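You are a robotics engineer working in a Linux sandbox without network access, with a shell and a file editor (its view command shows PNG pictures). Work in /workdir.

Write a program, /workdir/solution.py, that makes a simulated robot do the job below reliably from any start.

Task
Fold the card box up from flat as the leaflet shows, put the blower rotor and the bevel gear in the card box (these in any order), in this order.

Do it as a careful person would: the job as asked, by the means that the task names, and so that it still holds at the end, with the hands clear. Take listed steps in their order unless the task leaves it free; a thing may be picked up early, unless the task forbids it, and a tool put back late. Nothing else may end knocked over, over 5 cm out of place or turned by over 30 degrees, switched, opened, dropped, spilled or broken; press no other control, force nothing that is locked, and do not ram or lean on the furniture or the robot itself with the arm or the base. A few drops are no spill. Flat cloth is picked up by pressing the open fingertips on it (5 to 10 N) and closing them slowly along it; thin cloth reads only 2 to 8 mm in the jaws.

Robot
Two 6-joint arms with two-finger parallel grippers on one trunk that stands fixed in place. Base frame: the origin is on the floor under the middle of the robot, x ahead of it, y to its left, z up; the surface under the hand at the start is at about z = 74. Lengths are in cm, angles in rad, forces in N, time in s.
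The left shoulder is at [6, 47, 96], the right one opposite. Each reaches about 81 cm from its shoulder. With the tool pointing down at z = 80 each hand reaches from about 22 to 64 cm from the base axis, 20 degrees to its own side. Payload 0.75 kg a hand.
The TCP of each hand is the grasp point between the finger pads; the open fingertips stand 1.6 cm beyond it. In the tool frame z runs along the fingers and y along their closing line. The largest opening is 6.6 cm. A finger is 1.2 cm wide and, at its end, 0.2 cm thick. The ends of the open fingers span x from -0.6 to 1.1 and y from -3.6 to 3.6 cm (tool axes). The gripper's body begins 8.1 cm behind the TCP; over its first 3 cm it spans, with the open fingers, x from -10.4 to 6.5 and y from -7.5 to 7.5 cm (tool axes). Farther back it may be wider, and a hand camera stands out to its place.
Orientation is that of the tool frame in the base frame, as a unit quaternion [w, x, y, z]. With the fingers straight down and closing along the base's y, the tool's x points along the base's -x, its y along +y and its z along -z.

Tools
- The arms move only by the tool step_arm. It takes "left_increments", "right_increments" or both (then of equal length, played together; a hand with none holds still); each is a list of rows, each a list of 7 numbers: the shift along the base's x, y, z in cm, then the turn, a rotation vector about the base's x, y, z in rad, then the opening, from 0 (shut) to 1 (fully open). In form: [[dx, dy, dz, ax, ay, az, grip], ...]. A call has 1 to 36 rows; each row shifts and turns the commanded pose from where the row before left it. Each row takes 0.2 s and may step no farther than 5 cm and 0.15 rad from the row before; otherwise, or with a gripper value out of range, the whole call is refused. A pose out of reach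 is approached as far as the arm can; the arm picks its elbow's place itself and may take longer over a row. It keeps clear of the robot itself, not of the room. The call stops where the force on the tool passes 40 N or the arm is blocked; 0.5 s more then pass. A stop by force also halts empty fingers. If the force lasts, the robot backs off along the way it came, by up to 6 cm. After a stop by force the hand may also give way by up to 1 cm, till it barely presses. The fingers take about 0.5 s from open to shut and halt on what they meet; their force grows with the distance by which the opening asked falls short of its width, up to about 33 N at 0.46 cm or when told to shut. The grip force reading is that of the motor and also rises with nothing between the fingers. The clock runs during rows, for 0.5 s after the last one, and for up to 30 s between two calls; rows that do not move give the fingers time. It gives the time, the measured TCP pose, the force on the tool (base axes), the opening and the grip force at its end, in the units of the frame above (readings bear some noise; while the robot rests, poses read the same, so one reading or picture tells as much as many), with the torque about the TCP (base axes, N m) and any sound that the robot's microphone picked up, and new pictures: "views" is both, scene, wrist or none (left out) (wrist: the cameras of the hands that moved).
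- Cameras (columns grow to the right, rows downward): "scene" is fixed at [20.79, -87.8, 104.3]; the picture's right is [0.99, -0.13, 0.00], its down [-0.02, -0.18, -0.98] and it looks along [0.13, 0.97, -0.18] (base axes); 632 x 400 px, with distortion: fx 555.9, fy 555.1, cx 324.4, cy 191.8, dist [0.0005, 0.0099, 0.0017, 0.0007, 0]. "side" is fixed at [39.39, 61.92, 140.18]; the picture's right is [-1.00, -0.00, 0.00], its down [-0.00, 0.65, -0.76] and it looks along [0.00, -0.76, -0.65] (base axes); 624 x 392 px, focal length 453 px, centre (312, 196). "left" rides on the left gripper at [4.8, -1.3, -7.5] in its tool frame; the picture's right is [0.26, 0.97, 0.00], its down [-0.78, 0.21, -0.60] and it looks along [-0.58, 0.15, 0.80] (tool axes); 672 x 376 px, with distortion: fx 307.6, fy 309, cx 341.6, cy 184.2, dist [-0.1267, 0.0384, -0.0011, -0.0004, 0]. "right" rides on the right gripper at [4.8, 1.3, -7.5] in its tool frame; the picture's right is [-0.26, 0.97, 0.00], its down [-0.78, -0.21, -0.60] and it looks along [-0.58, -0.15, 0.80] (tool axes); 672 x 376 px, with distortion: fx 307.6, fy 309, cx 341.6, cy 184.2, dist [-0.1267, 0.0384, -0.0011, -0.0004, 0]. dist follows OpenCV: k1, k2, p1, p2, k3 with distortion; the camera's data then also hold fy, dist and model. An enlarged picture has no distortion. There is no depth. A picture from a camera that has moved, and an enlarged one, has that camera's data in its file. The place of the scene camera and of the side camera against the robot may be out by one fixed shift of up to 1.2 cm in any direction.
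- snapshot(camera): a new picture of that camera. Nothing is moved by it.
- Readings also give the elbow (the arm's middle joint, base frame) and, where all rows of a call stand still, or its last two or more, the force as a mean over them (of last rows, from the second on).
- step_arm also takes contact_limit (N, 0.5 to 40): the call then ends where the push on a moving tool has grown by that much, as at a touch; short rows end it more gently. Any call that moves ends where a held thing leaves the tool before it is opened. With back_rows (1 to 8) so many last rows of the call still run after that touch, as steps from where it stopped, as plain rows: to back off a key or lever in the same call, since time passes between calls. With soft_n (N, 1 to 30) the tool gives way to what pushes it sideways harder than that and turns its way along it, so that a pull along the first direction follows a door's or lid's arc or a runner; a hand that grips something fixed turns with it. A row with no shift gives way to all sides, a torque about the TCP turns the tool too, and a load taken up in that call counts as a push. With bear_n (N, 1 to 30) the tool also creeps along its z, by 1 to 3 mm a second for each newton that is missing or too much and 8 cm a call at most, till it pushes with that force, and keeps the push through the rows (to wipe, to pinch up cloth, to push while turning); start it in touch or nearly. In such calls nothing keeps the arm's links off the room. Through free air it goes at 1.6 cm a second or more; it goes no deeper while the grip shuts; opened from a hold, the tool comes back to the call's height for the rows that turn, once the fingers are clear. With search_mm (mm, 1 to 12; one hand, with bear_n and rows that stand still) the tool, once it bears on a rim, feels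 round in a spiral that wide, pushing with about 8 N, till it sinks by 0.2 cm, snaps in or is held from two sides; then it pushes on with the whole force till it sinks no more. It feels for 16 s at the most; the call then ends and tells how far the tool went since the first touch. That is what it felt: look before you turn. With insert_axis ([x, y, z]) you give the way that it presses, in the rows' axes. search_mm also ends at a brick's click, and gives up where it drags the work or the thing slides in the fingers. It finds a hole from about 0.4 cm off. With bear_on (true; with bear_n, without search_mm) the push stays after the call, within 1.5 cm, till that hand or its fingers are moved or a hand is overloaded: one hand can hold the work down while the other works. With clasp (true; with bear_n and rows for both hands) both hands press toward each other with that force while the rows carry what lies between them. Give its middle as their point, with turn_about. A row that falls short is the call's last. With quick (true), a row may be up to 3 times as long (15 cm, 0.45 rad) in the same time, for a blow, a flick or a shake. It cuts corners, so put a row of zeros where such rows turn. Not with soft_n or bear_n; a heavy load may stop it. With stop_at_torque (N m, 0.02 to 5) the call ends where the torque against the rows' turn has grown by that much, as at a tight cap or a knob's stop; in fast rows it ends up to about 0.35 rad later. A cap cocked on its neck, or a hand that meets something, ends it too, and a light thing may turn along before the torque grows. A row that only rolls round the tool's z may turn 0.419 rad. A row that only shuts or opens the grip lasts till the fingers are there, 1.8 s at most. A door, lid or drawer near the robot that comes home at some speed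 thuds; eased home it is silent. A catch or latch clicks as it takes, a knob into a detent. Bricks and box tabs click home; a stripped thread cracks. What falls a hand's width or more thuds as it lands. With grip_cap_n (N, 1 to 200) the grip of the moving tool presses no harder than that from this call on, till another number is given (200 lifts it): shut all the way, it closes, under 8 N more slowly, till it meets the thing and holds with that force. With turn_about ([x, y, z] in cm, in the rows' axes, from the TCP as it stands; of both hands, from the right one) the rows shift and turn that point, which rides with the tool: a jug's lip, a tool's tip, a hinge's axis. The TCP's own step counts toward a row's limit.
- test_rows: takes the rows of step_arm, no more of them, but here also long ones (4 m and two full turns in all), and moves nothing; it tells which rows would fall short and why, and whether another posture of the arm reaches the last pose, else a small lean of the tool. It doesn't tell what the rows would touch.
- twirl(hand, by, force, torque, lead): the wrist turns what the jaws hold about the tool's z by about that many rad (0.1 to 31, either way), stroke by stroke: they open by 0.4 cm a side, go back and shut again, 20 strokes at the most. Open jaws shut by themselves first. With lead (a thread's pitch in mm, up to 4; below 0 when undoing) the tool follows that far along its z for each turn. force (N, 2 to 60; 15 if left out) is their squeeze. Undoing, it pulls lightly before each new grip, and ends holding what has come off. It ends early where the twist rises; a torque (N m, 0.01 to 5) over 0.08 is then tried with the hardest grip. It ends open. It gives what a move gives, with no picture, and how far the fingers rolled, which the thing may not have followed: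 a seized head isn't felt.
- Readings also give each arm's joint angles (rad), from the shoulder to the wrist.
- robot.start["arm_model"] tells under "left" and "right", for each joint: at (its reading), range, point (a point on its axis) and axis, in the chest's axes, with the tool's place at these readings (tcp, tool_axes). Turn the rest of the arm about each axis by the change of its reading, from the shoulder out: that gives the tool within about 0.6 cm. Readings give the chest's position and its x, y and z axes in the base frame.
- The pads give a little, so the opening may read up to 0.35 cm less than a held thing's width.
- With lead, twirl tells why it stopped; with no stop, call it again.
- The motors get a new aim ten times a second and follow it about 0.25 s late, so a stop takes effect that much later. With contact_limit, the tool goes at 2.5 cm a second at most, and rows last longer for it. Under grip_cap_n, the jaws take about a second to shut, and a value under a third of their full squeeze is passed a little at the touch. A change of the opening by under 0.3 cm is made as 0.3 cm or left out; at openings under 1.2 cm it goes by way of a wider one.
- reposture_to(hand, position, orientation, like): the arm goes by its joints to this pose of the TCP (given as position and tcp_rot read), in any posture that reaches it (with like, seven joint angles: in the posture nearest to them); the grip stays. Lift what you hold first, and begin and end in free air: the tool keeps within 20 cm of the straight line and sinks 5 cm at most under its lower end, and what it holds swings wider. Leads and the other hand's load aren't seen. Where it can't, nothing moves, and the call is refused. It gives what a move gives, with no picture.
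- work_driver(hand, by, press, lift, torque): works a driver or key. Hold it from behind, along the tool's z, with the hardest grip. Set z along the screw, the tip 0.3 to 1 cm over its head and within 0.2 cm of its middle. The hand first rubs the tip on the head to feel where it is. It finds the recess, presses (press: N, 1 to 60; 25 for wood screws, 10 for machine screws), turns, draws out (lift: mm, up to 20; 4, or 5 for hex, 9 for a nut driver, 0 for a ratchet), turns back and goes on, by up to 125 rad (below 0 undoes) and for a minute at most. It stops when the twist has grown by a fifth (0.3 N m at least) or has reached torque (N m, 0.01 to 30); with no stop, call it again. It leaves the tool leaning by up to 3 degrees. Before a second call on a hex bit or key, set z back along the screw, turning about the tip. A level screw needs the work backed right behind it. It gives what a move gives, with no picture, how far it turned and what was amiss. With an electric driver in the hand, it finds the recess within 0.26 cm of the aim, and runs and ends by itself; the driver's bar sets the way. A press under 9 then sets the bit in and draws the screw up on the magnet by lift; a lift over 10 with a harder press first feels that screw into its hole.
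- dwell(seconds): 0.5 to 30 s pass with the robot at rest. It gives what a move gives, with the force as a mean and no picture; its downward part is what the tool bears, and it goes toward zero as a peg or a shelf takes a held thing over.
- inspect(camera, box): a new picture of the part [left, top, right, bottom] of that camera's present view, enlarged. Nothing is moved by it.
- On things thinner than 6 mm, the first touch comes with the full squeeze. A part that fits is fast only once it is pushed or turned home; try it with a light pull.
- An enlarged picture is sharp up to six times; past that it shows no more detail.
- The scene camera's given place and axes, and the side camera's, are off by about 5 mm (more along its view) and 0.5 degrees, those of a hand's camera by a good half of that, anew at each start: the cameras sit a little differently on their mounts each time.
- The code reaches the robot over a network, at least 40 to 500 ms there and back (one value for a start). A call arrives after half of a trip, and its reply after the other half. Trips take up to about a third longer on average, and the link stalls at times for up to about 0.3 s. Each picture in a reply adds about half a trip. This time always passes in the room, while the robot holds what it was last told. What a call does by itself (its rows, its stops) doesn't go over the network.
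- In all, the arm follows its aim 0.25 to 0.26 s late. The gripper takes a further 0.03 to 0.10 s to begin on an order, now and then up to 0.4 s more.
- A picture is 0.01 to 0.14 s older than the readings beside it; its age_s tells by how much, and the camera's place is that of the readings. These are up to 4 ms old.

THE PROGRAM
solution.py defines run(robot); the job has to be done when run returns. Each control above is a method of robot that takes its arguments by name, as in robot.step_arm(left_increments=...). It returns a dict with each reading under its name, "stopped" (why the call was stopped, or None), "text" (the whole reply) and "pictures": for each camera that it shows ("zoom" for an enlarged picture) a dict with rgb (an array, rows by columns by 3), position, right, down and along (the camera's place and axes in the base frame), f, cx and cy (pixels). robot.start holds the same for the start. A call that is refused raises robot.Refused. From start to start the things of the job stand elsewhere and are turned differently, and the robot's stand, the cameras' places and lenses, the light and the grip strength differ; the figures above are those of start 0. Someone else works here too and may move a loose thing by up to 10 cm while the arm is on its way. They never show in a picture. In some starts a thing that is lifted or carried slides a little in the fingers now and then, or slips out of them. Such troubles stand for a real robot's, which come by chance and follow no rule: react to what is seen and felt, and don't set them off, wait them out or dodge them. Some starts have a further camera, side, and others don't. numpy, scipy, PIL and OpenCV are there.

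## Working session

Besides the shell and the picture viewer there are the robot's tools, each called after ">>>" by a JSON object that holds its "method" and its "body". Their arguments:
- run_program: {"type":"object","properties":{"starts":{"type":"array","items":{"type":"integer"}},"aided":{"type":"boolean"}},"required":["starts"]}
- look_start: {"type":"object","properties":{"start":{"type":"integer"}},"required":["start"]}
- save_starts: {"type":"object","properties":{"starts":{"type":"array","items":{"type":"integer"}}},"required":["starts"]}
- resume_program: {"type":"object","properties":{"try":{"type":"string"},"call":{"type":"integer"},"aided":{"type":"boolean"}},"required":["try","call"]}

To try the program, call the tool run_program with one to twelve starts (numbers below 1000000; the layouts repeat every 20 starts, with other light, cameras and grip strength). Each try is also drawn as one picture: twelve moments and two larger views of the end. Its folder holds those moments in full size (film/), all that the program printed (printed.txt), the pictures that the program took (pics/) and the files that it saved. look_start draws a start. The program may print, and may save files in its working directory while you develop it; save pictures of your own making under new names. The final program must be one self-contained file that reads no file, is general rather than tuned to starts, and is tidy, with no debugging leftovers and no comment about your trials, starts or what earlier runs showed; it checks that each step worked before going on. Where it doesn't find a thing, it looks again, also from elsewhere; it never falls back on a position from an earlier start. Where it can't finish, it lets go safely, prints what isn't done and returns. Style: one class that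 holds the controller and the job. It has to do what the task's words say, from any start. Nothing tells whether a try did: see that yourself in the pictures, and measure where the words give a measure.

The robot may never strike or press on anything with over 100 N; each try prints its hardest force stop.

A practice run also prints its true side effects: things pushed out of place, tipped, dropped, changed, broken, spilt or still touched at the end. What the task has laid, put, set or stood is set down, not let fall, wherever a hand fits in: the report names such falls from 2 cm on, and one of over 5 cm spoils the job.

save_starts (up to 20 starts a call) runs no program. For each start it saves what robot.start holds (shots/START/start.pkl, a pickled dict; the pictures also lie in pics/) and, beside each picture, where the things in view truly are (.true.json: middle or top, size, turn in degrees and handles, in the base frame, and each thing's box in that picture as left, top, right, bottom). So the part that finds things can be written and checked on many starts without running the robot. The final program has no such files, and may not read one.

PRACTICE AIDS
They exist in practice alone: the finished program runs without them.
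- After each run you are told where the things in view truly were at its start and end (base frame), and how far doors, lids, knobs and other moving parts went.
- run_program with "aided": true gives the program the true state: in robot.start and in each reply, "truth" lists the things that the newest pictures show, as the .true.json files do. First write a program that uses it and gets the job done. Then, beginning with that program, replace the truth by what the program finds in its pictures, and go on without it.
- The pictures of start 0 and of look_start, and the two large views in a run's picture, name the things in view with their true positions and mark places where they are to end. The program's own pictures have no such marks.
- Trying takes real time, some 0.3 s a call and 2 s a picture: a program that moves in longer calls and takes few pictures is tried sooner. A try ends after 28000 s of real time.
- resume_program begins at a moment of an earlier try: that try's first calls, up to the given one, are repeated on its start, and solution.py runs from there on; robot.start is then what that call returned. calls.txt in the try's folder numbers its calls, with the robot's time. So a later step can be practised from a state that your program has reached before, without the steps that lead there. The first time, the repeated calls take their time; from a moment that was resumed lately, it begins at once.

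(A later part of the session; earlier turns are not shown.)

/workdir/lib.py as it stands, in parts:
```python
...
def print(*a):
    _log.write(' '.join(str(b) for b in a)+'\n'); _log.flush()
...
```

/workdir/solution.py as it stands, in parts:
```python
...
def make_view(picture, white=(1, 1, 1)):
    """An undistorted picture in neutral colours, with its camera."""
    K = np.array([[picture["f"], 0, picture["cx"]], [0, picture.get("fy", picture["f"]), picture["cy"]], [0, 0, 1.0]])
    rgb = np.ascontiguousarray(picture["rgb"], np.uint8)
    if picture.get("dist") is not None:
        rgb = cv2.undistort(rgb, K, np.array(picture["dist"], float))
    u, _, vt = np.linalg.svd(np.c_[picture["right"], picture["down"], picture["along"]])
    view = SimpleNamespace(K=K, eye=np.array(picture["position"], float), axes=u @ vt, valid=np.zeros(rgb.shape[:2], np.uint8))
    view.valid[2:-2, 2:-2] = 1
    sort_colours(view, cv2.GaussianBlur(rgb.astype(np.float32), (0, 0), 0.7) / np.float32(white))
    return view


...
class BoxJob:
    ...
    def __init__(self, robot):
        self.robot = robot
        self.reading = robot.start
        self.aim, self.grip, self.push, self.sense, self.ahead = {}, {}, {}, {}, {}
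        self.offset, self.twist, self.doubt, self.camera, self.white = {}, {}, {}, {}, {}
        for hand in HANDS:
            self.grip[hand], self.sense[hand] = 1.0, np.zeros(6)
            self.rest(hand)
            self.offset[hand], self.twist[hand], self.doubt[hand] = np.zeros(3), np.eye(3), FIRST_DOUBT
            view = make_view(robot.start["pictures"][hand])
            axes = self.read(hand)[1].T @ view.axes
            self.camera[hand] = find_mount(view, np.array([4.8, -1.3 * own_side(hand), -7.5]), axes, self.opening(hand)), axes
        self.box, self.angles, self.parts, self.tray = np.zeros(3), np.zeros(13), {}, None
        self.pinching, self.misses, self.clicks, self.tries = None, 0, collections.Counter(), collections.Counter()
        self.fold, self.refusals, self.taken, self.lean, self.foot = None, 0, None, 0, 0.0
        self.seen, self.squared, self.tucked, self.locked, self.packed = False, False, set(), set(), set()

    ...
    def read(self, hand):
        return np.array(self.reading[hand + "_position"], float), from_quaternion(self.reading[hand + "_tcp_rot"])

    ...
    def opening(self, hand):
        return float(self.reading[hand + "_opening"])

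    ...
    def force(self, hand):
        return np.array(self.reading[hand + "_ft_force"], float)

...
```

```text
truly, at the start (base frame, cm): card box middle [37.6, 17.2, 74.1], turned -67.0 degrees; blower rotor middle [35.8, -15.0, 75.7], turned -92.0 degrees; card box inside top [38.0, 17.4, 74.3], turned -67.0 degrees; bevel gear middle [43.7, -15.3, 75.6], turned -92.0 degrees; card box back wall middle [46.6, 21.0, 74.1], turned to 0.0 degrees (shut 90.0, open 0.0); card box left outer wall middle [32.1, 30.1, 74.1], turned to 0.0 degrees (shut 90.0, open 0.0); card box left back ear middle [41.2, 33.4, 74.1], turned to 0.0 degrees (shut 90.0, open 0.0); card box front wall middle [28.5, 13.4, 74.1], turned to 0.0 degrees (shut 90.0, open 0.0); card box left wall top middle [30.8, 33.3, 74.1], turned to 0.0 degrees (shut 90.0, open 0.0); card box right outer wall middle [43.0, 4.3, 74.1], turned to 0.0 degrees (shut 90.0, open 0.0); card box right back ear middle [51.8, 8.6, 74.1], turned to 0.0 degrees (shut 90.0, open 0.0); card box left front ear middle [23.4, 25.9, 74.1], turned to 0.0 degrees (shut 90.0, open 0.0); card box left inner wall middle [29.4, 36.5, 74.1], turned to 0.0 degrees (shut 90.0, open 0.0); card box right wall top middle [44.4, 1.1, 74.1], turned to 0.0 degrees (shut 90.0, open 0.0); card box right front ear middle [33.9, 1.0, 74.1], turned to 0.0 degrees (shut 90.0, open 0.0); card box right inner wall middle [45.7, -2.0, 74.1], turned to 0.0 degrees (shut 90.0, open 0.0)
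truly, at the end (base frame, cm): card box middle [32.2, 7.1, 74.1], turned -89.0 degrees; blower rotor middle [32.0, 8.7, 75.6], turned -92.0 degrees; card box inside top [32.6, 7.1, 74.3], turned -89.0 degrees; bevel gear middle [31.6, 2.7, 75.5], turned -90.0 degrees; card box left wall top middle [32.1, 17.6, 80.5], turned to 88.0 degrees (shut 90.0, open 0.0); card box left outer wall middle [32.1, 17.9, 77.3], turned to 89.5 degrees (shut 90.0, open 0.0); card box left front ear middle [28.3, 17.5, 77.4], turned to 89.6 degrees (shut 90.0, open 0.0); card box left inner wall middle [32.1, 17.2, 77.4], turned to 91.4 degrees (shut 90.0, open 0.0); card box left back ear middle [35.9, 17.6, 77.3], turned to 89.6 degrees (shut 90.0, open 0.0); order tray middle [39.9, -14.9, 74.6], turned -92.0 degrees; card box right wall top middle [32.3, -3.5, 80.5], turned to 87.2 degrees (shut 90.0, open 0.0); card box front wall middle [25.4, 7.0, 77.3], turned to 86.2 degrees (shut 90.0, open 0.0); card box back wall middle [39.0, 7.1, 77.3], turned to 88.2 degrees (shut 90.0, open 0.0); card box right outer wall middle [32.3, -3.8, 77.3], turned to 89.5 degrees (shut 90.0, open 0.0); card box right front ear middle [28.5, -3.5, 77.4], turned to 89.6 degrees (shut 90.0, open 0.0); card box right inner wall middle [32.3, -3.1, 77.4], turned to 92.1 degrees (shut 90.0, open 0.0)
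truly, parts that move: card box back wall turns from 90 (shut) to 0 (open) degrees: 0 at the start, 0 to 147.5 on the way, 88.2 at the end; card box left outer wall turns from 90 (shut) to 0 (open) degrees: 0 at the start, 0 to 90.5 on the way, 89.5 at the end; card box left back ear turns from 90 (shut) to 0 (open) degrees: 0 at the start, -30 to 149.5 on the way, 89.6 at the end; card box front wall turns from 90 (shut) to 0 (open) degrees: 0 at the start, 0 to 143.9 on the way, 86.2 at the end; card box left wall top turns from 90 (shut) to 0 (open) degrees: 0 at the start, 0 to 98.6 on the way, 88 at the end; card box right outer wall turns from 90 (shut) to 0 (open) degrees: 0 at the start, 0 to 90.6 on the way, 89.5 at the end; card box right back ear turns from 90 (shut) to 0 (open) degrees: 0 at the start, -30 to 161 on the way, 89.6 at the end; card box left front ear turns from 90 (shut) to 0 (open) degrees: 0 at the start, -21 to 155.3 on the way, 89.6 at the end
The box is folded and both parts are in it.

start 141: the program ran to its end; ended at 694 s after 389 calls; force stops 0; side effects: none; picture: runs/110_start141/film.png
truly, at the start (base frame, cm): card box middle [38.7, 23.0, 74.1], turned -101.0 degrees; blower rotor middle [25.9, -7.7, 75.7], turned -149.0 degrees; card box inside top [39.1, 22.9, 74.3], turned -101.0 degrees; bevel gear middle [30.0, -14.5, 75.6], turned -149.0 degrees; card box right inner wall middle [34.8, 2.4, 74.1], turned to 0.0 degrees (shut 90.0, open 0.0); order tray middle [28.0, -11.1, 74.6], turned -149.0 degrees; card box right wall top middle [35.4, 5.8, 74.1], turned to 0.0 degrees (shut 90.0, open 0.0); card box right outer wall middle [36.1, 9.2, 74.1], turned to 0.0 degrees (shut 90.0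, open 0.0); card box right back ear middle [45.7, 7.9, 74.1], turned to 0.0 degrees (shut 90.0, open 0.0); card box right front ear middle [26.7, 11.6, 74.1], turned to 0.0 degrees (shut 90.0, open 0.0); folded teal t-shirt middle [52.2, -25.0, 79.2], turned -90.0 degrees; card box left outer wall middle [41.4, 36.7, 74.1], turned to 0.0 degrees (shut 90.0, open 0.0); card box left wall top middle [42.1, 40.1, 74.1], turned to 0.0 degrees (shut 90.0, open 0.0); card box left inner wall middle [42.7, 43.5, 74.1], turned to 0.0 degrees (shut 90.0, open 0.0); card box left back ear middle [50.8, 34.4, 74.1], turned to 0.0 degrees (shut 90.0, open 0.0); folded teal t-shirt middle [53.3, -25.1, 77.1], turned -89.0 degrees
truly, at the end (base frame, cm): card box middle [31.8, 11.9, 74.1], turned -88.0 degrees; blower rotor middle [32.2, 14.3, 75.6], turned 121.0 degrees; card box inside top [32.2, 11.9, 74.3], turned -88.0 degrees; bevel gear middle [32.3, 8.4, 75.5], turned -143.0 degrees; card box left wall top middle [31.4, 22.4, 80.5], turned to 88.1 degrees (shut 90.0, open 0.0); card box left outer wall middle [31.4, 22.7, 77.3], turned to 89.5 degrees (shut 90.0, open 0.0); card box left front ear middle [27.5, 22.2, 77.4], turned to 89.5 degrees (shut 90.0, open 0.0); card box left inner wall middle [31.4, 22.0, 77.4], turned to 91.2 degrees (shut 90.0, open 0.0); card box left back ear middle [35.1, 22.5, 77.2], turned to 89.6 degrees (shut 90.0, open 0.0); card box front wall middle [24.9, 11.6, 77.3], turned to 86.2 degrees (shut 90.0, open 0.0); card box back wall middle [38.5, 12.1, 77.3], turned to 88.9 degrees (shut 90.0, open 0.0); order tray middle [28.5, -12.6, 74.6], turned -146.0 degrees; folded teal t-shirt middle [52.2, -25.0, 79.2], turned -90.0 degrees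; card box right wall top middle [32.2, 1.3, 80.5], turned to 89.4 degrees (shut 90.0, open 0.0); folded teal t-shirt middle [53.3, -25.1, 77.1], turned -89.0 degrees; card box right inner wall middle [32.2, 1.7, 77.4], turned to 90.0 degrees (shut 90.0, open 0.0)
truly, parts that move: card box right inner wall turns from 90 (shut) to 0 (open) degrees: 0 at the start, -0.1 to 110.8 on the way, 90 at the end; card box right wall top turns from 90 (shut) to 0 (open) degrees: 0 at the start, 0 to 99.6 on the way, 89.4 at the end; card box right outer wall turns from 90 (shut) to 0 (open) degrees: 0 at the start, 0 to 90.5 on the way, 89.5 at the end; card box right back ear turns from 90 (shut) to 0 (open) degrees: 0 at the start, -18.8 to 158.8 on the way, 89.6 at the end; card box right front ear turns from 90 (shut) to 0 (open) degrees: 0 at the start, -28.7 to 143.3 on the way, 89.5 at the end; card box left outer wall turns from 90 (shut) to 0 (open) degrees: 0 at the start, -0.1 to 90.5 on the way, 89.5 at the end; card box left wall top turns from 90 (shut) to 0 (open) degrees: 0 at the start, 0 to 100 on the way, 88.1 at the end; card box left inner wall turns from 90 (shut) to 0 (open) degrees: 0 at the start, 0 to 104.9 on the way, 91.2 at the end
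The box is folded and both parts are in it.

start 146: the program ran to its end; ended at 613 s after 361 calls; force stops 0; side effects: none; picture: runs/110_start146/film.png
truly, at the start (base frame, cm): card box middle [42.0, 9.5, 74.1], turned -93.0 degrees; blower rotor middle [34.2, -25.7, 75.7], turned -148.0 degrees; card box inside top [42.4, 9.5, 74.3], turned -93.0 degrees; bevel gear middle [38.4, -32.5, 75.6], turned -148.0 degrees; card box right inner wall middle [40.8, -11.4, 74.1], turned to 0.0 degrees (shut 90.0, open 0.0); order tray middle [36.3, -29.1, 74.6], turned -148.0 degrees; card box right wall top middle [41.0, -7.9, 74.1], turned to 0.0 degrees (shut 90.0, open 0.0); card box right outer wall middle [41.2, -4.5, 74.1], turned to 0.0 degrees (shut 90.0, open 0.0); card box right front ear middle [31.5, -3.4, 74.1], turned to 0.0 degrees (shut 90.0, open 0.0); card box right back ear middle [50.9, -4.5, 74.1], turned to 0.0 degrees (shut 90.0, open 0.0); card box front wall middle [32.2, 10.1, 74.1], turned to 0.0 degrees (shut 90.0, open 0.0); card box left front ear middle [33.1, 23.5, 74.1], turned to 0.0 degrees (shut 90.0, open 0.0); folded teal t-shirt middle [62.2, -40.0, 79.2], turned -90.0 degrees; card box left outer wall middle [42.8, 23.5, 74.1], turned to 0.0 degrees (shut 90.0, open 0.0); card box back wall middle [51.8, 9.0, 74.1], turned to 0.0 degrees (shut 90.0, open 0.0); folded teal t-shirt middle [63.3, -40.1, 77.1], turned -89.0 degrees
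truly, at the end (base frame, cm): card box middle [33.0, 7.4, 74.1], turned -87.0 degrees; blower rotor middle [33.1, 9.5, 75.6], turned -143.0 degrees; card box inside top [33.4, 7.4, 74.3], turned -87.0 degrees; bevel gear middle [33.3, 3.9, 75.5], turned -143.0 degrees; card box left wall top middle [32.4, 17.9, 80.4], turned to 94.1 degrees (shut 90.0, open 0.0); card box left outer wall middle [32.4, 18.2, 77.3], turned to 89.6 degrees (shut 90.0, open 0.0); card box left front ear middle [28.5, 17.6, 77.4], turned to 89.6 degrees (shut 90.0, open 0.0); card box left inner wall middle [32.4, 17.5, 77.3], turned to 85.2 degrees (shut 90.0, open 0.0); card box left back ear middle [36.1, 18.1, 77.2], turned to 89.6 degrees (shut 90.0, open 0.0); order tray middle [36.5, -29.1, 74.6], turned -147.0 degrees; card box right wall top middle [33.6, -3.1, 80.5], turned to 88.5 degrees (shut 90.0, open 0.0); card box front wall middle [26.1, 7.0, 77.3], turned to 86.1 degrees (shut 90.0, open 0.0); card box back wall middle [39.7, 7.7, 77.3], turned to 88.9 degrees (shut 90.0, open 0.0); card box right front ear middle [29.7, -3.3, 77.4], turned to 89.5 degrees (shut 90.0, open 0.0); card box right outer wall middle [33.6, -3.5, 77.3], turned to 89.5 degrees (shut 90.0, open 0.0); card box right inner wall middle [33.6, -2.8, 77.4], turned to 90.8 degrees (shut 90.0, open 0.0)
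truly, parts that move: card box right inner wall turns from 90 (shut) to 0 (open) degrees: 0 at the start, 0 to 110 on the way, 90.8 at the end; card box right wall top turns from 90 (shut) to 0 (open) degrees: 0 at the start, 0 to 98.4 on the way, 88.5 at the end; card box right outer wall turns from 90 (shut) to 0 (open) degrees: 0 at the start, -0.4 to 90.5 on the way, 89.5 at the end; card box right front ear turns from 90 (shut) to 0 (open) degrees: 0 at the start, -43.3 to 139.3 on the way, 89.5 at the end; card box right back ear turns from 90 (shut) to 0 (open) degrees: 0 at the start, -26.2 to 159.4 on the way, 89.6 at the end; card box front wall turns from 90 (shut) to 0 (open) degrees: 0 at the start, 0 to 150.6 on the way, 86.1 at the end; card box left front ear turns from 90 (shut) to 0 (open) degrees: 0 at the start, -43.3 to 151.6 on the way, 89.6 at the end; card box left outer wall turns from 90 (shut) to 0 (open) degrees: 0 at the start, -0.1 to 90.4 on the way, 89.6 at the end
The box is folded and both parts are in it.
```

View /workdir/runs/110_start129/film.png

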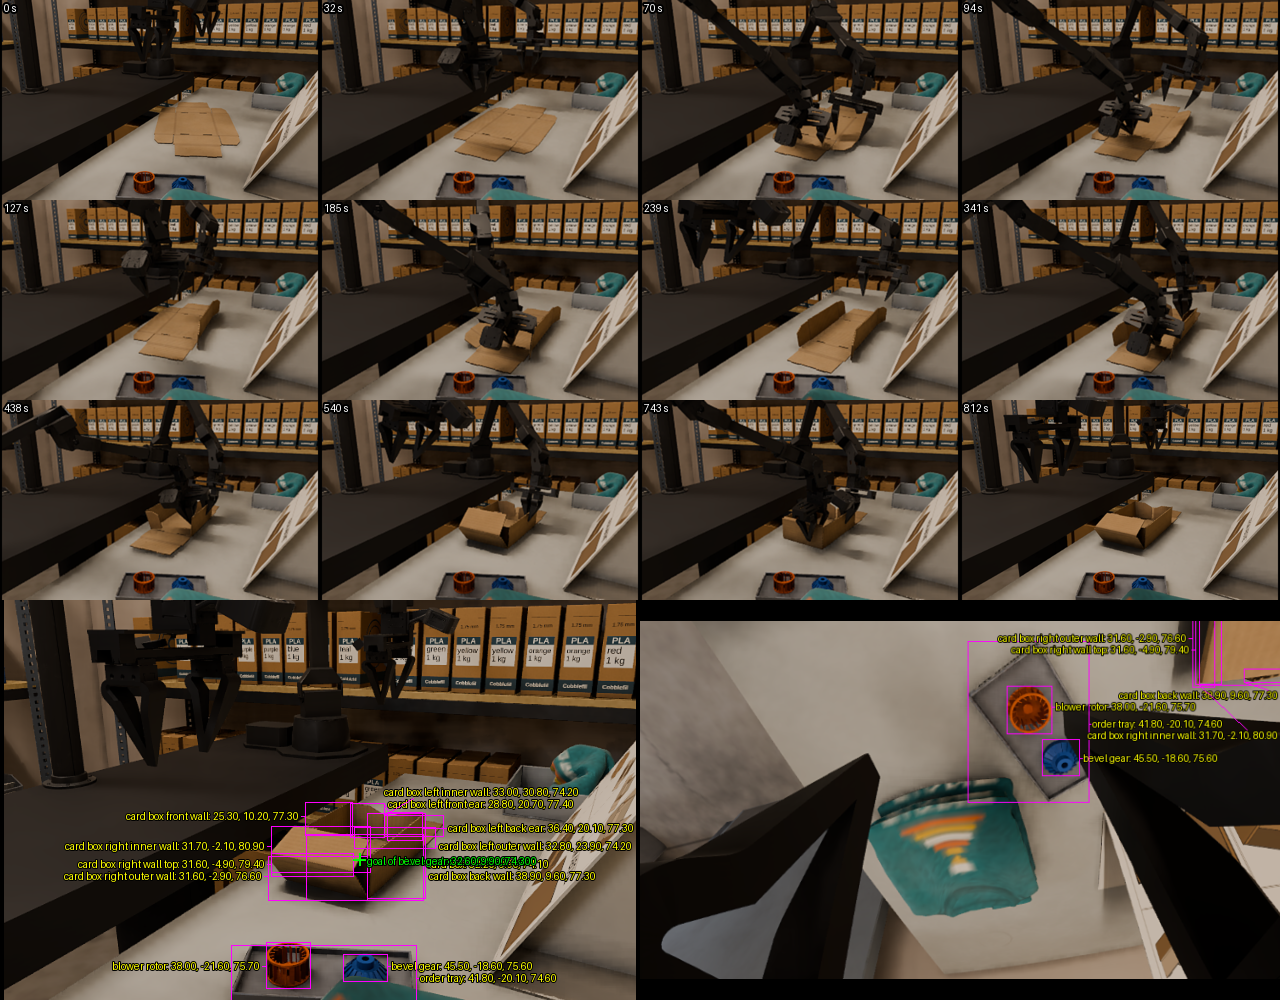

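```bash
cd /workdir; awk '{printf "%s:%s%s ", $1, substr($4,1,2), ($4=="snapshot"?"":sprintf("%.1f",$2-p))} {p=$2}' runs/110_start129/calls.txt | sed 's/:st/:/g' | cut -c1200-; ls runs/110_start129/pics | grep png | tr '\n' ' ' | cut -c1-2500
```

```text
:1.4 168:0.9 169:1.4 170:2.4 171:sn 172:1.8 173:4.2 174:sn 175:1.2 176:1.1 177:1.4 178:0.8 179:0.7 180:0.8 181:2.3 182:sn 183:1.4 184:sn 185:1.2 186:0.7 187:0.8 188:1.3 189:1.2 190:1.1 191:1.4 192:1.1 193:1.2 194:dw14.5 195:2.0 196:1.7 197:sn 198:2.4 199:sn 200:2.3 201:1.6 202:1.3 203:1.4 204:1.8 205:1.4 206:dw10.5 207:1.6 208:2.4 209:sn 210:2.1 211:sn 212:2.4 213:1.5 214:1.4 215:1.3 216:1.4 217:1.3 218:dw10.6 219:2.0 220:2.4 221:sn 222:4.0 223:1.8 224:sn 225:1.6 226:1.6 227:1.3 228:1.0 229:2.3 230:sn 231:2.4 232:1.5 233:1.4 234:1.8 235:1.4 236:1.3 237:dw10.6 238:1.5 239:2.4 240:sn 241:3.1 242:0.9 243:1.6 244:sn 245:2.4 246:1.6 247:1.3 248:1.4 249:1.8 250:1.4 251:dw10.5 252:2.1 253:2.4 254:sn 255:1.4 256:1.4 257:sn 258:2.4 259:1.5 260:1.4 261:1.8 262:1.9 263:1.3 264:dw10.6 265:2.0 266:2.4 267:sn 268:1.4 269:1.6 270:sn 271:2.2 272:1.0 273:dw1.5 274:1.2 275:1.5 276:1.0 277:2.1 278:sn 279:4.6 280:sn 281:1.2 282:1.3 283:1.2 284:1.3 285:2.2 286:1.4 287:sn 288:1.7 289:2.0 290:dw5.6 291:2.5 292:1.0 293:4.3 294:sn 295:2.2 296:1.0 297:1.3 298:sn 299:4.4 300:sn 301:2.4 302:3.3 303:1.8 304:1.2 305:1.3 306:1.4 307:1.9 308:2.2 309:2.2 310:2.2 311:1.6 312:3.4 313:sn 314:sn 315:1.6 316:sn 317:sn 318:15.5 319:sn 320:1.6 321:1.2 322:1.9 323:1.0 324:1.3 325:2.4 326:sn 327:2.0 328:4.2 329:sn 330:2.8 331:2.0 332:sn 333:1.6 334:1.1 335:2.0 336:1.0 337:1.7 338:sn 339:4.2 340:sn 341:3.2 342:1.7 343:1.6 344:1.3 345:1.3 346:1.3 347:1.6 348:2.3 349:1.0 350:1.5 351:1.6 352:2.2 353:1.5 354:1.6 355:1.5 356:2.4 357:1.7 358:4.2 359:sn 360:2.7 361:1.4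 362:2.4 363:sn 364:1.6 365:1.1 366:1.0 367:2.2 368:sn 369:4.4 370:sn 371:3.0 372:1.7 373:1.7 374:1.8 375:0.8 376:1.3 377:1.5 378:2.2 379:1.2 380:1.5 381:1.5 382:2.2 383:1.6 384:1.5 385:1.6 386:2.1 387:1.8 388:4.1 389:sn 390:2.7 391:1.4 392:2.6 393:sn 394:1.6 395:1.1 396:1.0 397:2.1 398:sn 399:4.2 400:sn 401:2.9 402:1.8 403:1.6 404:1.4 405:0.7 406:1.4 407:1.5 408:2.2 409:1.1 410:1.6 411:1.5 412:2.2 413:1.5 414:1.6 415:1.5 416:2.2 417:1.7 418:4.2 419:sn 420:2.8 421:1.6 422:2.3 423:sn 424:1.6 425:1.1 426:1.0 427:2.1 428:sn 429:4.4 430:sn 431:3.0 432:1.7 433:2.1 434:1.3 435:1.3 436:1.3 437:1.6 438:2.1 439:1.2 440:1.5 441:1.6 442:2.5 443:1.7 444:1.5 445:1.6 446:2.1 447:1.8 448:4.2 449:sn 450:2.8 451:1.3 452:2.6 453:sn 454:1.6 455:1.1 456:1.4 457:0.9 458:2.2 459:sn 460:4.2 461:sn 462:2.9 463:1.8 464:1.5 465:1.6 466:1.2 467:1.4 468:1.5 469:2.2 470:1.1 471:1.6 472:1.5 473:2.2 474:1.5 475:1.6 476:1.5 477:2.3 478:1.7 479:4.2 480:sn 481:3.0 482:3.6 
000_left.png 000_right.png 000_scene.png 000_side.png 002_left.png 003_right.png 005_left.png 006_right.png 009_left.png 014_right.png 026_left.png 027_right.png 030_left.png 031_right.png 035_right.png 044_left.png 070_left.png 074_right.png 084_left.png 086_left.png 102_left.png 106_left.png 114_left.png 118_right.png 129_left.png 151_left.png 155_right.png 164_left.png 166_left.png 180_left.png 185_left.png 186_right.png 188_left.png 189_right.png 192_left.png 199_left.png 203_right.png 211_left.png 213_left.png 228_left.png 230_left.png 241_left.png 244_left.png 255_left.png 258_left.png 265_right.png 276_right.png 280_right.png 291_right.png 294_right.png 305_right.png 308_right.png 316_right.png 318_right.png 326_right.png 334_right.png 338_right.png 340_right.png 354_left.png 355_right.png 357_left.png 358_right.png 360_left.png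 368_left.png 371_right.png 374_left.png 380_right.png 383_right.png 403_right.png 407_left.png 412_right.png 414_right.png 434_right.png 438_left.png 443_right.png 446_right.png 465_right.png 470_left.png 475_right.png 477_right.png 497_right.png 501_left.png 507_right.png 509_right.png 529_right.png 
```

```bash
cd /workdir && cat > probe.py <<'E'
import numpy as np, cv2
NAMES=['front wall','back wall','right front ear','left front ear','right back ear','left back ear','right outer wall','right wall top','right inner wall']
def run(robot):
    print([l for l in robot.start["text"].splitlines() if l.startswith(("heard","stop"))], robot.start.get("stopped"))
    for h in ("left","right"): print(h, np.round(robot.start[h+"_position"],1), np.round(robot.start[h+"_ft_force"]), robot.start[h+"_opening"])
    T={}; ims=[]
    for cam in ("scene","side"):
        try: s=robot.snapshot(camera=cam)
        except Exception as e: continue
        T.update({t["name"].replace("card box ",""):t for t in s.get("truth") or []})
        c=s["pictures"][cam]; p=np.array(T["card box"]["centre"])+[0,-9,4]
        d=p-c['position']; z=d@c['along']; u=c['cx']+c['f']*(d@c['right'])/z; v=c['cy']+c['f']*(d@c['down'])/z
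        H,W=c['rgb'].shape[:2]; h=min(c['f']*9/z,H/2-1); w=h*W/H; u=np.clip(u,w,W-w); v=np.clip(v,h,H-h)
        q=robot.inspect(camera=cam,box=[int(u-w),int(v-h),int(u+w),int(v+h)]); ims.append(cv2.resize(q['pictures']['zoom']['rgb'],(632,400)))
    for cam in ("left","right"):
        s=robot.snapshot(camera=cam); T.update({t["name"].replace("card box ",""):t for t in s.get("truth") or []})
        ims.append(cv2.resize(s["pictures"][cam]["rgb"],(632,400)))
    while len(ims)<4: ims.append(0*ims[0])
    im=np.vstack([np.hstack(ims[:2]),np.hstack(ims[2:])])
    cv2.imwrite("a.jpg",np.clip(255*(im[:,:,::-1]/255.)**.6,0,255).astype(np.uint8))
    print({n:T[n].get("now") for n in NAMES if n in T}, T["card box"]["centre"], T["card box"]["yaw"], T["card box"]["tilt"])
E
cp probe.py solution.py
```

```text
(no output)
```

>>> {"method": "resume_program", "body": {"try": "110_start129", "call": 302, "aided": true}}

```text
start 129: the program ran to its end; ended at 502 s after 6 calls; force stops 0; side effects: om box back is still touched; om box right inner is still touched; picture: runs/111_start129/film.png
truly, at the start (base frame, cm): card box middle [34.0, 18.9, 74.1], turned -67.0 degrees; blower rotor middle [38.0, -21.6, 75.7], turned -68.0 degrees; card box inside top [34.4, 19.0, 74.3], turned -67.0 degrees; bevel gear middle [45.5, -18.6, 75.6], turned -68.0 degrees; order tray middle [41.8, -20.1, 74.6], turned -68.0 degrees; card box right inner wall middle [42.1, -0.4, 74.1], turned to 0.0 degrees (shut 90.0, open 0.0); card box right front ear middle [30.3, 2.7, 74.1], turned to 0.0 degrees (shut 90.0, open 0.0); card box right wall top middle [40.8, 2.8, 74.1], turned to 0.0 degrees (shut 90.0, open 0.0); card box back wall middle [43.0,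 22.7, 74.1], turned to 0.0 degrees (shut 90.0, open 0.0); card box right outer wall middle [39.4, 6.0, 74.1], turned to 0.0 degrees (shut 90.0, open 0.0); card box front wall middle [24.9, 15.0, 74.1], turned to 0.0 degrees (shut 90.0, open 0.0); card box left outer wall middle [28.5, 31.8, 74.1], turned to 0.0 degrees (shut 90.0, open 0.0); card box left back ear middle [37.6, 35.0, 74.1], turned to 0.0 degrees (shut 90.0, open 0.0); card box right back ear middle [48.1, 10.2, 74.1], turned to 0.0 degrees (shut 90.0, open 0.0); card box left wall top middle [27.2, 35.0, 74.1], turned to 0.0 degrees (shut 90.0, open 0.0); card box left front ear middle [19.8, 27.5, 74.1], turned to 0.0 degrees (shut 90.0, open 0.0)
truly, at the end (base frame, cm): card box middle [33.9, 8.6, 74.1], turned -95.0 degrees; blower rotor middle [38.0, -21.6, 75.7], turned -68.0 degrees; card box inside top [34.3, 8.6, 74.3], turned -95.0 degrees; bevel gear middle [45.5, -18.6, 75.6], turned -68.0 degrees; card box right wall top middle [33.0, -1.8, 80.7], turned to 48.2 degrees (shut 90.0, open 0.0); card box right inner wall middle [33.2, 1.1, 82.5], turned to 11.0 degrees (shut 90.0, open 0.0); card box back wall middle [40.6, 8.0, 77.3], turned to 87.5 degrees (shut 90.0, open 0.0); card box right outer wall middle [33.0, -2.2, 77.3], turned to 90.8 degrees (shut 90.0, open 0.0); card box left back ear middle [38.5, 18.6, 77.3], turned to 92.8 degrees (shut 90.0, open 0.0); card box right back ear middle [36.9, -1.5, 77.3], turned to 103.0 degrees (shut 90.0, open 0.0); card box right front ear middle [28.3, -1.1, 77.9], turned to 98.1 degrees (shut 90.0, open 0.0); card box left outer wall middle [35.0, 22.6, 74.2], turned to 0.6 degrees (shut 90.0, open 0.0); card box left front ear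 middle [30.0, 19.6, 77.9], turned to 87.6 degrees (shut 90.0, open 0.0); card box front wall middle [26.3, 9.2, 77.2], turned to 72.7 degrees (shut 90.0, open 0.0); card box left wall top middle [35.3, 26.0, 74.2], turned to 0.1 degrees (shut 90.0, open 0.0); card box left inner wall middle [35.6, 29.4, 74.3], turned to -0.1 degrees (shut 90.0, open 0.0)
truly, parts that move: card box right inner wall turns from 90 (shut) to 0 (open) degrees: 0 at the start, 0 to 14.7 on the way, 11 at the end; card box right front ear turns from 90 (shut) to 0 (open) degrees: 0 at the start, -26.3 to 110.7 on the way, 98.1 at the end; card box right wall top turns from 90 (shut) to 0 (open) degrees: 0 at the start, 0 to 48.2 on the way, 48.2 at the end; card box back wall turns from 90 (shut) to 0 (open) degrees: 0 at the start, 0 to 147 on the way, 87.5 at the end; card box right outer wall turns from 90 (shut) to 0 (open) degrees: 0 at the start, -0.3 to 90.8 on the way, 90.8 at the end; card box front wall turns from 90 (shut) to 0 (open) degrees: 0 at the start, 0 to 145.8 on the way, 72.7 at the end; card box left outer wall turns from 90 (shut) to 0 (open) degrees: 0 at the start, 0 to 2.3 on the way, 0.6 at the end; card box left back ear turns from 90 (shut) to 0 (open) degrees: 0 at the start, -27.9 to 156.1 on the way, 92.8 at the end
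[] None
left [41.3 12.1 78.8] [0. 1. 7.] 0.18
right [32.9 -2.  83.9] [-4. -8.  3.] 6.58
{'front wall': 72.7, 'back wall': 87.5, 'right front ear': 98.1, 'left front ear': 87.6, 'right back ear': 103.0, 'left back ear': 92.8, 'right outer wall': 90.8, 'right wall top': 48.2, 'right inner wall': 11.0} [33.9, 8.6, 74.1] -95.0 0
```

```bash
cd /workdir && cp final_110.bak solution.py
```

```text
(no output)
```

View /workdir/runs/111_start129/a.jpg

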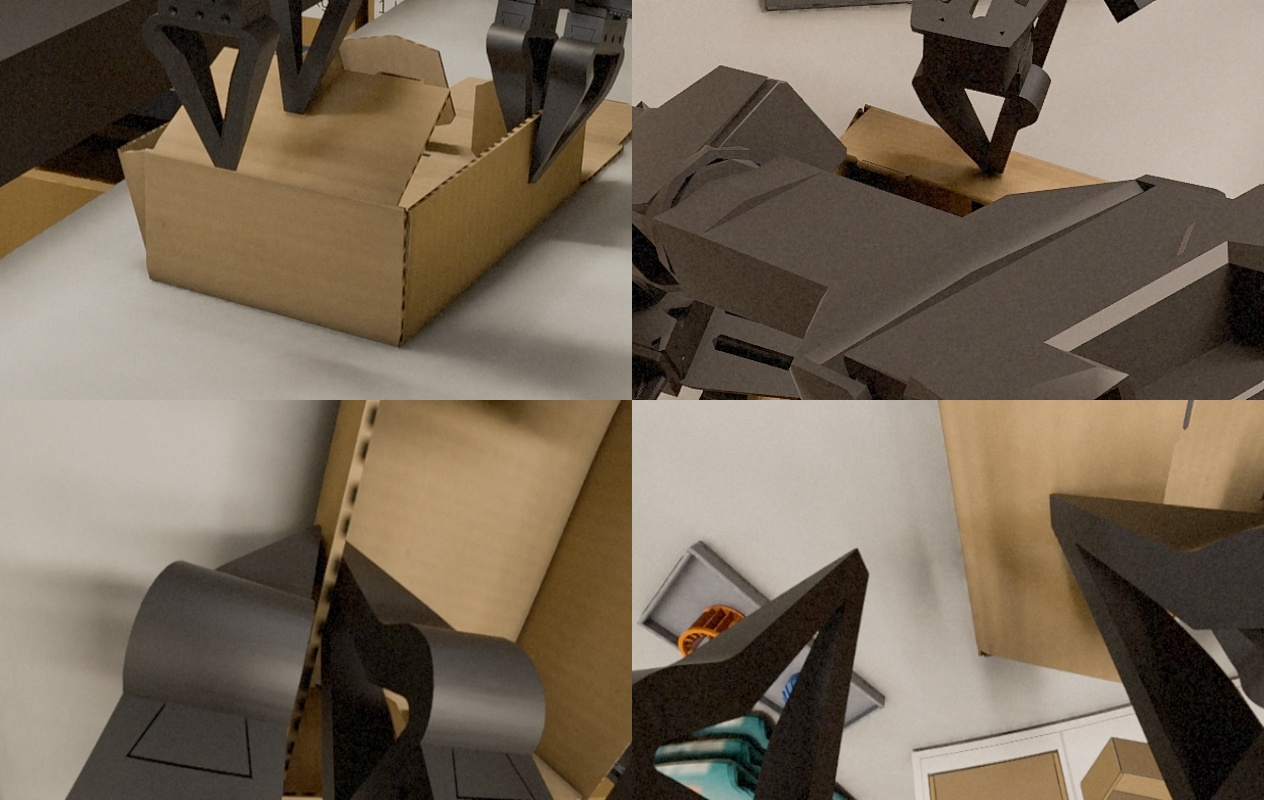

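```bash
cd /workdir && sed -n 1,196p p3.py | grep -v '#D$' | cut -c1-170
```

```text
# ---- The robot and the job ----

DOWN = np.diag([-1.0, 1.0, -1.0])
NO_PUSH = np.zeros(3)
JOINTS = [0, 1, 3, 4, 5, 6]
BENT = np.array([0.6, 0.1, 1.55, 0, 1.5, 0.6])  # either arm, elbow up, with the hand pointing down over the table
STRETCHED = 0.6  # rad at the elbow
PLAY = np.array([4.5, 11.0, 8.5, 2.5, 2.5, 5.5]) * 1e-3  # rad by which friction holds each joint behind its aim
SAG = np.array([0, 0.62, 0, 0.5, 0.4, 0]) * 1e-3  # rad for each cm of level lever
GIVE = 1 / np.array([6500, 28000, 16000, 2500, 2500, 1300])  # rad for each N cm
MOST_LEAD = np.array([1.1, 1.1, 1.1, 0.022, 0.022, 0.022])
WALL_LENGTH, WALL_MOMENT = 6.25, 30.0
WALLS, EARS = (1, -1), ((-1, 1), (1, 1), (-1, -1), (1, -1))
PLACES = dict(zip(PARTS, ((0, 1.5), (0, -4.0))))
FLAT, CREASED, HALF_ROLLED, ROLLED = (0, 0, 0), (50, 24, 3), (51, 50, 55), (90, 85, 95)  # an end flap's three creases
WORST_MATCH = 0.1
PART_SEEN, PART_CLEAR = 0.45, 0.65  # scores of a part that is partly hidden or tipped over, and of one in full view
UPRIGHT = 74  # the least angle at which a long wall may be left
FIRST_DOUBT, LATER_DOUBT = (0, 0, 0.5, 4, 4, 4), (0, 0, 0.25, 1.3, 1.3, 0.5)  # of a hand's place and turn
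NEAR, FAR = 32.5, 39.0  # the box's x for work at its back and at its front
LEFTMOST = 23.5  # the box's greatest y, for the right arm's reach
FIRM = 25  # what a holding hand should read: its push and its joints' friction
STATIONS = ((28, 26, -8), (28, 4, -28)), ((36, 16, -18), (25, 10, -22)), ((30, 32, -6), (30, 8, -34))
NEAREST = 27.5  # the least x for a pressing hand, for the trunk's sake


def other(hand):
    return HANDS[hand == "left"]


def own_side(hand):
    return 1 if hand == "left" else -1


def hand_at(end):
    return HANDS[end < 0]


def flap(end, *values):
    return {outer(end) + k: value for k, value in enumerate(values)}


def flap_view(end, *guesses):
    """The arguments of view_end() for an end flap that is in one of these states."""
    return end, 0, {**flap(end, 5, 6, 6), ear(1, end): 4, ear(-1, end): 4}, [flap(end, *guess) for guess in guesses]


class BoxJob:
    """A step that does not work raises RuntimeError; the hands are then cleared and the scene is looked at afresh."""

    def __init__(self, robot):
        self.robot = robot
        self.reading = robot.start
        self.aim, self.grip, self.push, self.sense, self.ahead = {}, {}, {}, {}, {}
        self.offset, self.twist, self.doubt, self.camera, self.white = {}, {}, {}, {}, {}
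        for hand in HANDS:
            self.grip[hand], self.sense[hand] = 1.0, np.zeros(6)
            self.rest(hand)
            self.offset[hand], self.twist[hand], self.doubt[hand] = np.zeros(3), np.eye(3), FIRST_DOUBT
            view = make_view(robot.start["pictures"][hand])
            axes = self.read(hand)[1].T @ view.axes
            self.camera[hand] = find_mount(view, np.array([4.8, -1.3 * own_side(hand), -7.5]), axes, self.opening(hand)), axes
        self.box, self.angles, self.parts, self.tray = np.zeros(3), np.zeros(13), {}, None
        self.pinching, self.misses, self.clicks, self.tries = None, 0, collections.Counter(), collections.Counter()
        self.fold, self.refusals, self.taken, self.lean, self.foot = None, 0, None, 0, 0.0
        self.seen, self.squared, self.tucked, self.locked, self.packed = False, False, set(), set(), set()

    # ---- Where things are ----

    def read(self, hand):
        return np.array(self.reading[hand + "_position"], float), from_quaternion(self.reading[hand + "_tcp_rot"])

    def corrected(self, hand, pose):
        return pose[0] + pose[1] @ TIP + self.offset[hand], self.twist[hand] @ pose[1]

    def pose(self, hand):
        """The point between the fingertips and the tool's axes, as they truly are."""
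        return self.corrected(hand, self.read(hand))

    def target(self, hand):
        """The same for the pose that the hand was last sent to."""
        return self.corrected(hand, self.aim[hand])

    def opening(self, hand):
        return float(self.reading[hand + "_opening"])

    def carried(self):
        """The part that is between the right hand's fingers, if any."""
        return self.taken if self.grip["right"] == 0 and self.opening("right") > 1.0 else None

    def force(self, hand):
        return np.array(self.reading[hand + "_ft_force"], float)

    def frame(self):
        return turn(EZ, self.box[2])

    def world(self, point):
        return self.frame() @ np.asarray(point, float) + [self.box[0], self.box[1], TABLE]

    def local(self, point):
        return self.frame().T @ (point - [self.box[0], self.box[1], TABLE])

    def changed(self, changes):
        angles = self.angles.copy()
        angles[list(changes)] = list(changes.values())
        return angles

    def on_panel(self, index, point, changes):
        """Where a point of the flat blank is, in the box's frame, with these creases' angles changed."""
        rotations, shifts = place_panels((0, 0, 0), self.changed(changes))
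        return rotations[index] @ point + shifts[index] - TABLE * EZ

    def on_flap(self, end, rise, roll, distance):
        """A point on the underside of an end flap's last panel, with the flap raised and its top rolled by these angles."""
        return self.on_panel(outer(end) + 2, [0, distance * end, 0], flap(end, rise, roll / 2, roll / 2))

    def tool(self, yaw=0.0, lean_x=0.0, lean_y=0.0, swing=0.0):
        """Tool axes: fingers down, turned by yaw, the wrist tipped toward the box's +x and +y, all of it turned by swing."""
        return self.frame() @ turn(EZ, swing) @ turn(EY, lean_x) @ turn(EX, -lean_y) @ turn(EZ, yaw) @ DOWN

    def by_finger(self, point, axes, side, opening=OPEN):
        """Where the hand must be for the lowest corner of its finger on this side to be at a point of the box's frame."""
        across = axes[:, 1] * np.sign(axes[:, 1] @ self.frame() @ side)
        return self.world(point) + 0.5 * abs(axes[2, 0]) * EZ - across * opening / 2

    def station(self, x=NEAR, raised=False):
        """A pose for the box at this x, just so far left that the left arm reaches it and its right end stays off the parts' tray."""
        raised = raised or (self.angles[outer(-1)] > 35 and not self.fold)
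        reach, least = (12.3, 7) if -1 in self.locked else (13.5, 10) if raised else (25, np.interp(x, (NEAR, FAR), (17, 12)))
        y = max([least] + [y + reach for y in self.tray[abs(self.tray[:, 0] - x) < 8.3, 1]])
        return np.array([x, min(y, LEFTMOST), 0.0])

    def inside(self, place):
        return len(self.locked) == 2 and (abs(self.local(place)[:2]) < [5.5, 9]).all()

    # ---- The arms ----

    def joints(self, hand):
        return np.array(self.reading[hand + "_joint angles"], float)[JOINTS]

    def chain(self, hand, joints):
        """The TCP, the tool's axes and the Jacobian at these joint angles."""
        model = self.robot.start["arm_model"][hand]
        rotation, shift = np.array(self.reading["chest axes"]).T, np.array(self.reading["chest position"], float)
        points, axes = [], []
        for k, angle in zip(JOINTS, joints):
            point, axis = np.array(model["point"][k]), unit(model["axis"][k])
            points.append(rotation @ point + shift)
            axes.append(rotation @ axis)
            r = from_rotvec(axis * (angle - model["at"][k]))
            shift, rotation = shift + rotation @ (point - r @ point), rotation @ r
        position = rotation @ model["tcp"] + shift
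        return position, rotation @ np.transpose(model["tool_axes"]), np.c_[np.cross(axes, position - points), axes].T

    def solve(self, hand, joints, position, axes, rounds=2):
        for _ in range(rounds):
            now, now_axes, jacobian = self.chain(hand, joints)
            weighted = jacobian * [[1], [1], [1], [20], [20], [20]]
            miss = np.r_[position - now, 20 * rotvec(axes @ now_axes.T)]
            joints = joints + np.clip(np.linalg.solve(weighted.T @ weighted + 0.5 * np.eye(6), weighted.T @ miss), -0.4, 0.4)
        return joints

    def reaches(self, hand, point, axes, margin=0.04):
        """Whether the arm can take this pose with its joints inside their ranges and the elbow still bent."""
        axes = self.twist[hand].T @ axes
        position = point - self.offset[hand] - axes @ TIP
        joints = BENT
        start, start_axes, _ = self.chain(hand, joints)
        swing = rotvec(axes @ start_axes.T)
        for t in np.linspace(1 / 8, 1, 8):
            joints = self.solve(hand, joints, start + (position - start) * t, from_rotvec(swing * t) @ start_axes, 3)
        low, high = np.array(self.robot.start["arm_model"][hand]["range"])[JOINTS].T
        return (np.linalg.norm(self.chain(hand, joints)[0] - position) < 0.1
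                and (joints > low + margin).all() and (joints < high - margin).all())

    def first_reachable(self, hand, points, choices):
        """The first of these sets of arguments of tool() with which the hand reaches all these points of the box's frame."""
        for choice in choices:
            if all(self.reaches(hand, self.world(point), self.tool(*choice)) for point in points):
                return choice
        raise RuntimeError("the work lies out of reach")

    def lead(self, hand, joints):
        """How far the command must lie from a pose, given the joints' friction and sag and the wanted push."""
        position, axes, jacobian = self.chain(hand, joints)
        load = jacobian.T @ np.r_[self.push[hand], np.cross(axes @ TIP, self.push[hand])]
        ahead, ahead_axes, _ = self.chain(hand, joints + PLAY * self.sense[hand] + SAG * jacobian[2] + GIVE * load)
        return np.r_[ahead - position, rotvec(ahead_axes @ axes.T)]

    def rest(self, hand):
        """Take the pose that a hand is in as its aim, with no push."""
        self.push[hand], self.aim[hand] = NO_PUSH, self.read(hand)
        self.ahead[hand] = self.lead(hand, self.joints(hand))
```

```bash
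cd /workdir && sed -n 280,437p p3.py | grep -v '#D$' | cut -c1-170
```

```text
    def withdraw(self, hand, distance):
        """Lift a hand off the box and take it at least this far from the box's middle, to its own side."""
        side, now = own_side(hand), self.local(self.pose(hand)[0])
        if now[1] * side < distance - 2 or now[2] < 12:
            self.travel(hand, self.world([0, distance * side, 16]), self.tool(90 * side, 0, 15 * side), 1)

    def bend_elbow(self, hand):
        """A stretched arm cannot follow straight lines: send it by its joints to its own side of the table."""
        with contextlib.suppress(self.robot.Refused):
            self.take(self.robot.reposture_to(hand=hand, position=[32, 26 * own_side(hand), TABLE + 27], orientation=[0, 0, 1, 0],
                                              like=np.insert(BENT, 2, 0).tolist()))
            self.rest(hand)

    # ---- Looking ----

    def hand_view(self, hand):
        reply = self.robot.snapshot(camera=hand)
        view = make_view(reply["pictures"][hand], self.white.get(hand, (1, 1, 1)))
        mount_view(view, *self.pose(hand), *self.camera[hand], self.opening(hand))
        view.hand, view.offset, view.twist = hand, self.offset[hand], self.twist[hand]
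        if hand not in self.white:
            self.white[hand] = table_colour(view)
            sort_colours(view, view.rgb / np.float32(self.white[hand]))
        return view

    def match(self, view, guesses, box_sd, loose):
        """Fit the box's pose, the loose creases' angles and the hand's own error to a view.

        Each guess is a pose and some changed angles; the one that suits the picture best is returned, the first in a near tie.
        """
        angle_sd = np.zeros(13)
        angle_sd[list(loose)] = list(loose.values())
        fits = [fit_box(view, pose, self.changed(changes), box_sd, angle_sd, self.doubt[view.hand]) for pose, changes in guesses]
        fits[0].cost -= 0.01
        return min(fits, key=lambda fit: fit.cost)

    def adopt(self, fit):
        if fit.wrong > WORST_MATCH + 0.05 * np.clip(self.refusals - 1, 0, 3):
            self.refusals += 1
            raise RuntimeError("the box does not look as it should")
        hand = fit.view.hand
        self.box, self.angles, self.offset[hand], self.twist[hand] = fit.box, fit.angles, fit.view.offset, fit.view.twist
        if fit.edges > 80:
            self.doubt[hand] = LATER_DOUBT

    def look(self, hand, box_sd=(0.7, 0.7, 2), loose=None, guesses=({},)):
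        self.offset[hand] = self.offset[hand] / 2
        self.adopt(self.match(self.hand_view(hand), [(self.box, guess) for guess in guesses], box_sd, loose or {}))

    def view_end(self, end, side, loose, guesses=({},)):
        """Look at one end of the box from above."""
        hand = hand_at(end)
        if not self.push[other(hand)].any():
            self.withdraw(other(hand), 14)
        for y, lean in itertools.product((8, 11, 14), range(12, 37, 4)):
            spot, axes = self.world([3 * side, y * end, 17]), self.tool(90 * end, 0, lean * end)
            if self.reaches(hand, spot - 1.5 * end * EY, axes):
                break
        self.travel(hand, spot, axes, 1)
        self.look(hand, (1, 1, 3), loose, guesses)

    def judge(self):
        """Look how the fold that was last worked on has turned out."""
        self.view_end(*self.fold)
        self.fold = None

    def clear_hands(self, slant):
        """Let go of the box and draw both hands back, slanting to their own sides. A part in the hand is kept."""
        self.pinching = None
        for hand in HANDS:
            point, axes = self.target(hand)
            stuck = slant > 1 and self.joints(hand)[2] < STRETCHED
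            if point[2] < TABLE + 14 and not stuck:
                grip = None if self.carried() and hand == "right" else max(self.grip[hand], 0.45)
                high = point + (TABLE + 16 - point[2]) * unit(EZ - axes[:, 2] + slant * own_side(hand) * EY)
                self.move(**{hand: [(None, None, None, NO_PUSH), (point + 0.3 * EZ, None, grip), (), (high,)]})
            if self.joints(hand)[2] < STRETCHED:
                self.bend_elbow(hand)

    def views_from(self, *stations):
        """Pictures from high over the table, with the hands at each of these (x, left y, right y)."""
        views = {hand: [] for hand in HANDS}
        for x, *ys in stations:
            grips = 1, None if self.carried() else 1
            self.move(**{hand: [(np.array([x, y, TABLE + 26]), turn(EY, 20) @ DOWN, grip)] for hand, y, grip in zip(HANDS, ys, grips)})
            for hand in HANDS:
                views[hand].append(self.hand_view(hand))
        return views["left"], views["right"]

    def survey(self):
        """Find the box, the state of its folds and the parts."""
        self.misses += 1
        self.clear_hands(min(self.misses - 1, 2))
        left, right = self.views_from(*STATIONS[(self.misses - 1) % len(STATIONS)])
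        loose = {index: 5 for index in range(1, 13) if abs(self.angles[index]) > 10}
        last = [] if self.tray is None else [self.box]
        guesses = [(pose, state) for state in self.states() for pose in last + search_box(left, self.changed(state))]
        fits = [self.match(view, guesses, (5, 5, 20), loose) for view in left]
        if self.angles[wall(1)] < 62 and all(fit.wrong < WORST_MATCH and fit.edges > 80 for fit in fits):
            align_fits(fits)
            self.doubt["right"] = FIRST_DOUBT
        best = min(fits, key=lambda fit: fit.wrong - fit.edges / 2000)
        if best.edges < (70 if self.misses <= len(STATIONS) else 40):
            raise RuntimeError("the box is not in sight")
        self.adopt(best)
        fits += [self.match(view, [(self.box, {})], (0, 0, 0), {}) for view in right]
        trust = [(fit.wrong < WORST_MATCH) * min(fit.edges / 100, 1) for fit in fits]
        if max(trust[2:]) > 0.4:
            self.adopt(fits[2 + np.argmax(trust[2:])])
        views = [fit.view if share > 0.4 else view for view, fit, share in zip(left + right, fits, trust)]
        for name in PARTS:
            if name not in self.packed and name != self.carried():
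                found = [(*find_part(view, name), share) for view, share in zip(views, trust)]
                score, place, _ = max(found, key=lambda sight: (sight[0] > PART_SEEN, sight[0] + sight[2] / 4))
                if score > PART_SEEN and self.inside(place):
                    self.packed.add(name)
                elif score > PART_SEEN:
                    self.parts[name] = place
                elif name not in self.parts or len(self.locked) == 2:
                    raise RuntimeError(f"the {name} is not in sight")
        if self.tray is None:
            a, b = self.parts.values()
            middle, along = (a + b) / 2, unit(a - b)
            self.tray = np.array([middle + t * along + s * np.cross(along, EZ) for t in range(-9, 10) for s in (-4.5, 0, 4.5)])
        self.seen, self.misses = True, 0

    def states(self):
        """The ways in which the step that is under way may have left the creases."""
        for side in WALLS:
            if self.angles[wall(side)] < 62:
                return [{}] + [{wall(side): angle} for angle in (50, 85) if self.angles[wall(side)] > 10]
        return self.fold[-1] if self.fold else [{}]

    # ---- Holding and shifting the card ----

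    def pressing_spot(self, hand, spots, least, goal):
        """The first of these spots, and a lean away from the other hand, with which a hand can press now and at the goal."""
        s = own_side(hand)
        for (x, y), more in itertools.product(spots, range(0, 38 - least, 3)):
            axes = turn(EZ, 2 * more * s) @ turn(EX, -(least + more) * s) @ turn(EZ, (90 - 2 * more) * s) @ DOWN
            places = self.world([x, y, 0]), turn(EZ, goal[2]) @ [x, y, 0] + [*goal[:2], TABLE]
            if all(place[0] > NEAREST and self.reaches(hand, place + d, axes) for place in places for d in (EX - 3 * EZ, 7 * EZ)):
                return x, y, axes
        raise RuntimeError("the card lies out of reach")

    def hover(self, hand, x, y, axes, grip=0.0):
        """Bring a hand to just over a spot on the card."""
        self.travel(hand, self.world([x, y, 0]) - 10 * axes[:, 2], axes, 1, 9)
        self.look(hand)
        self.move(**{hand: [(self.by_finger([x, y, 7], axes, EX, 0), axes, grip)]})
        self.go(hand, self.by_finger([x, y, 1.3], axes, EX, 0))
```

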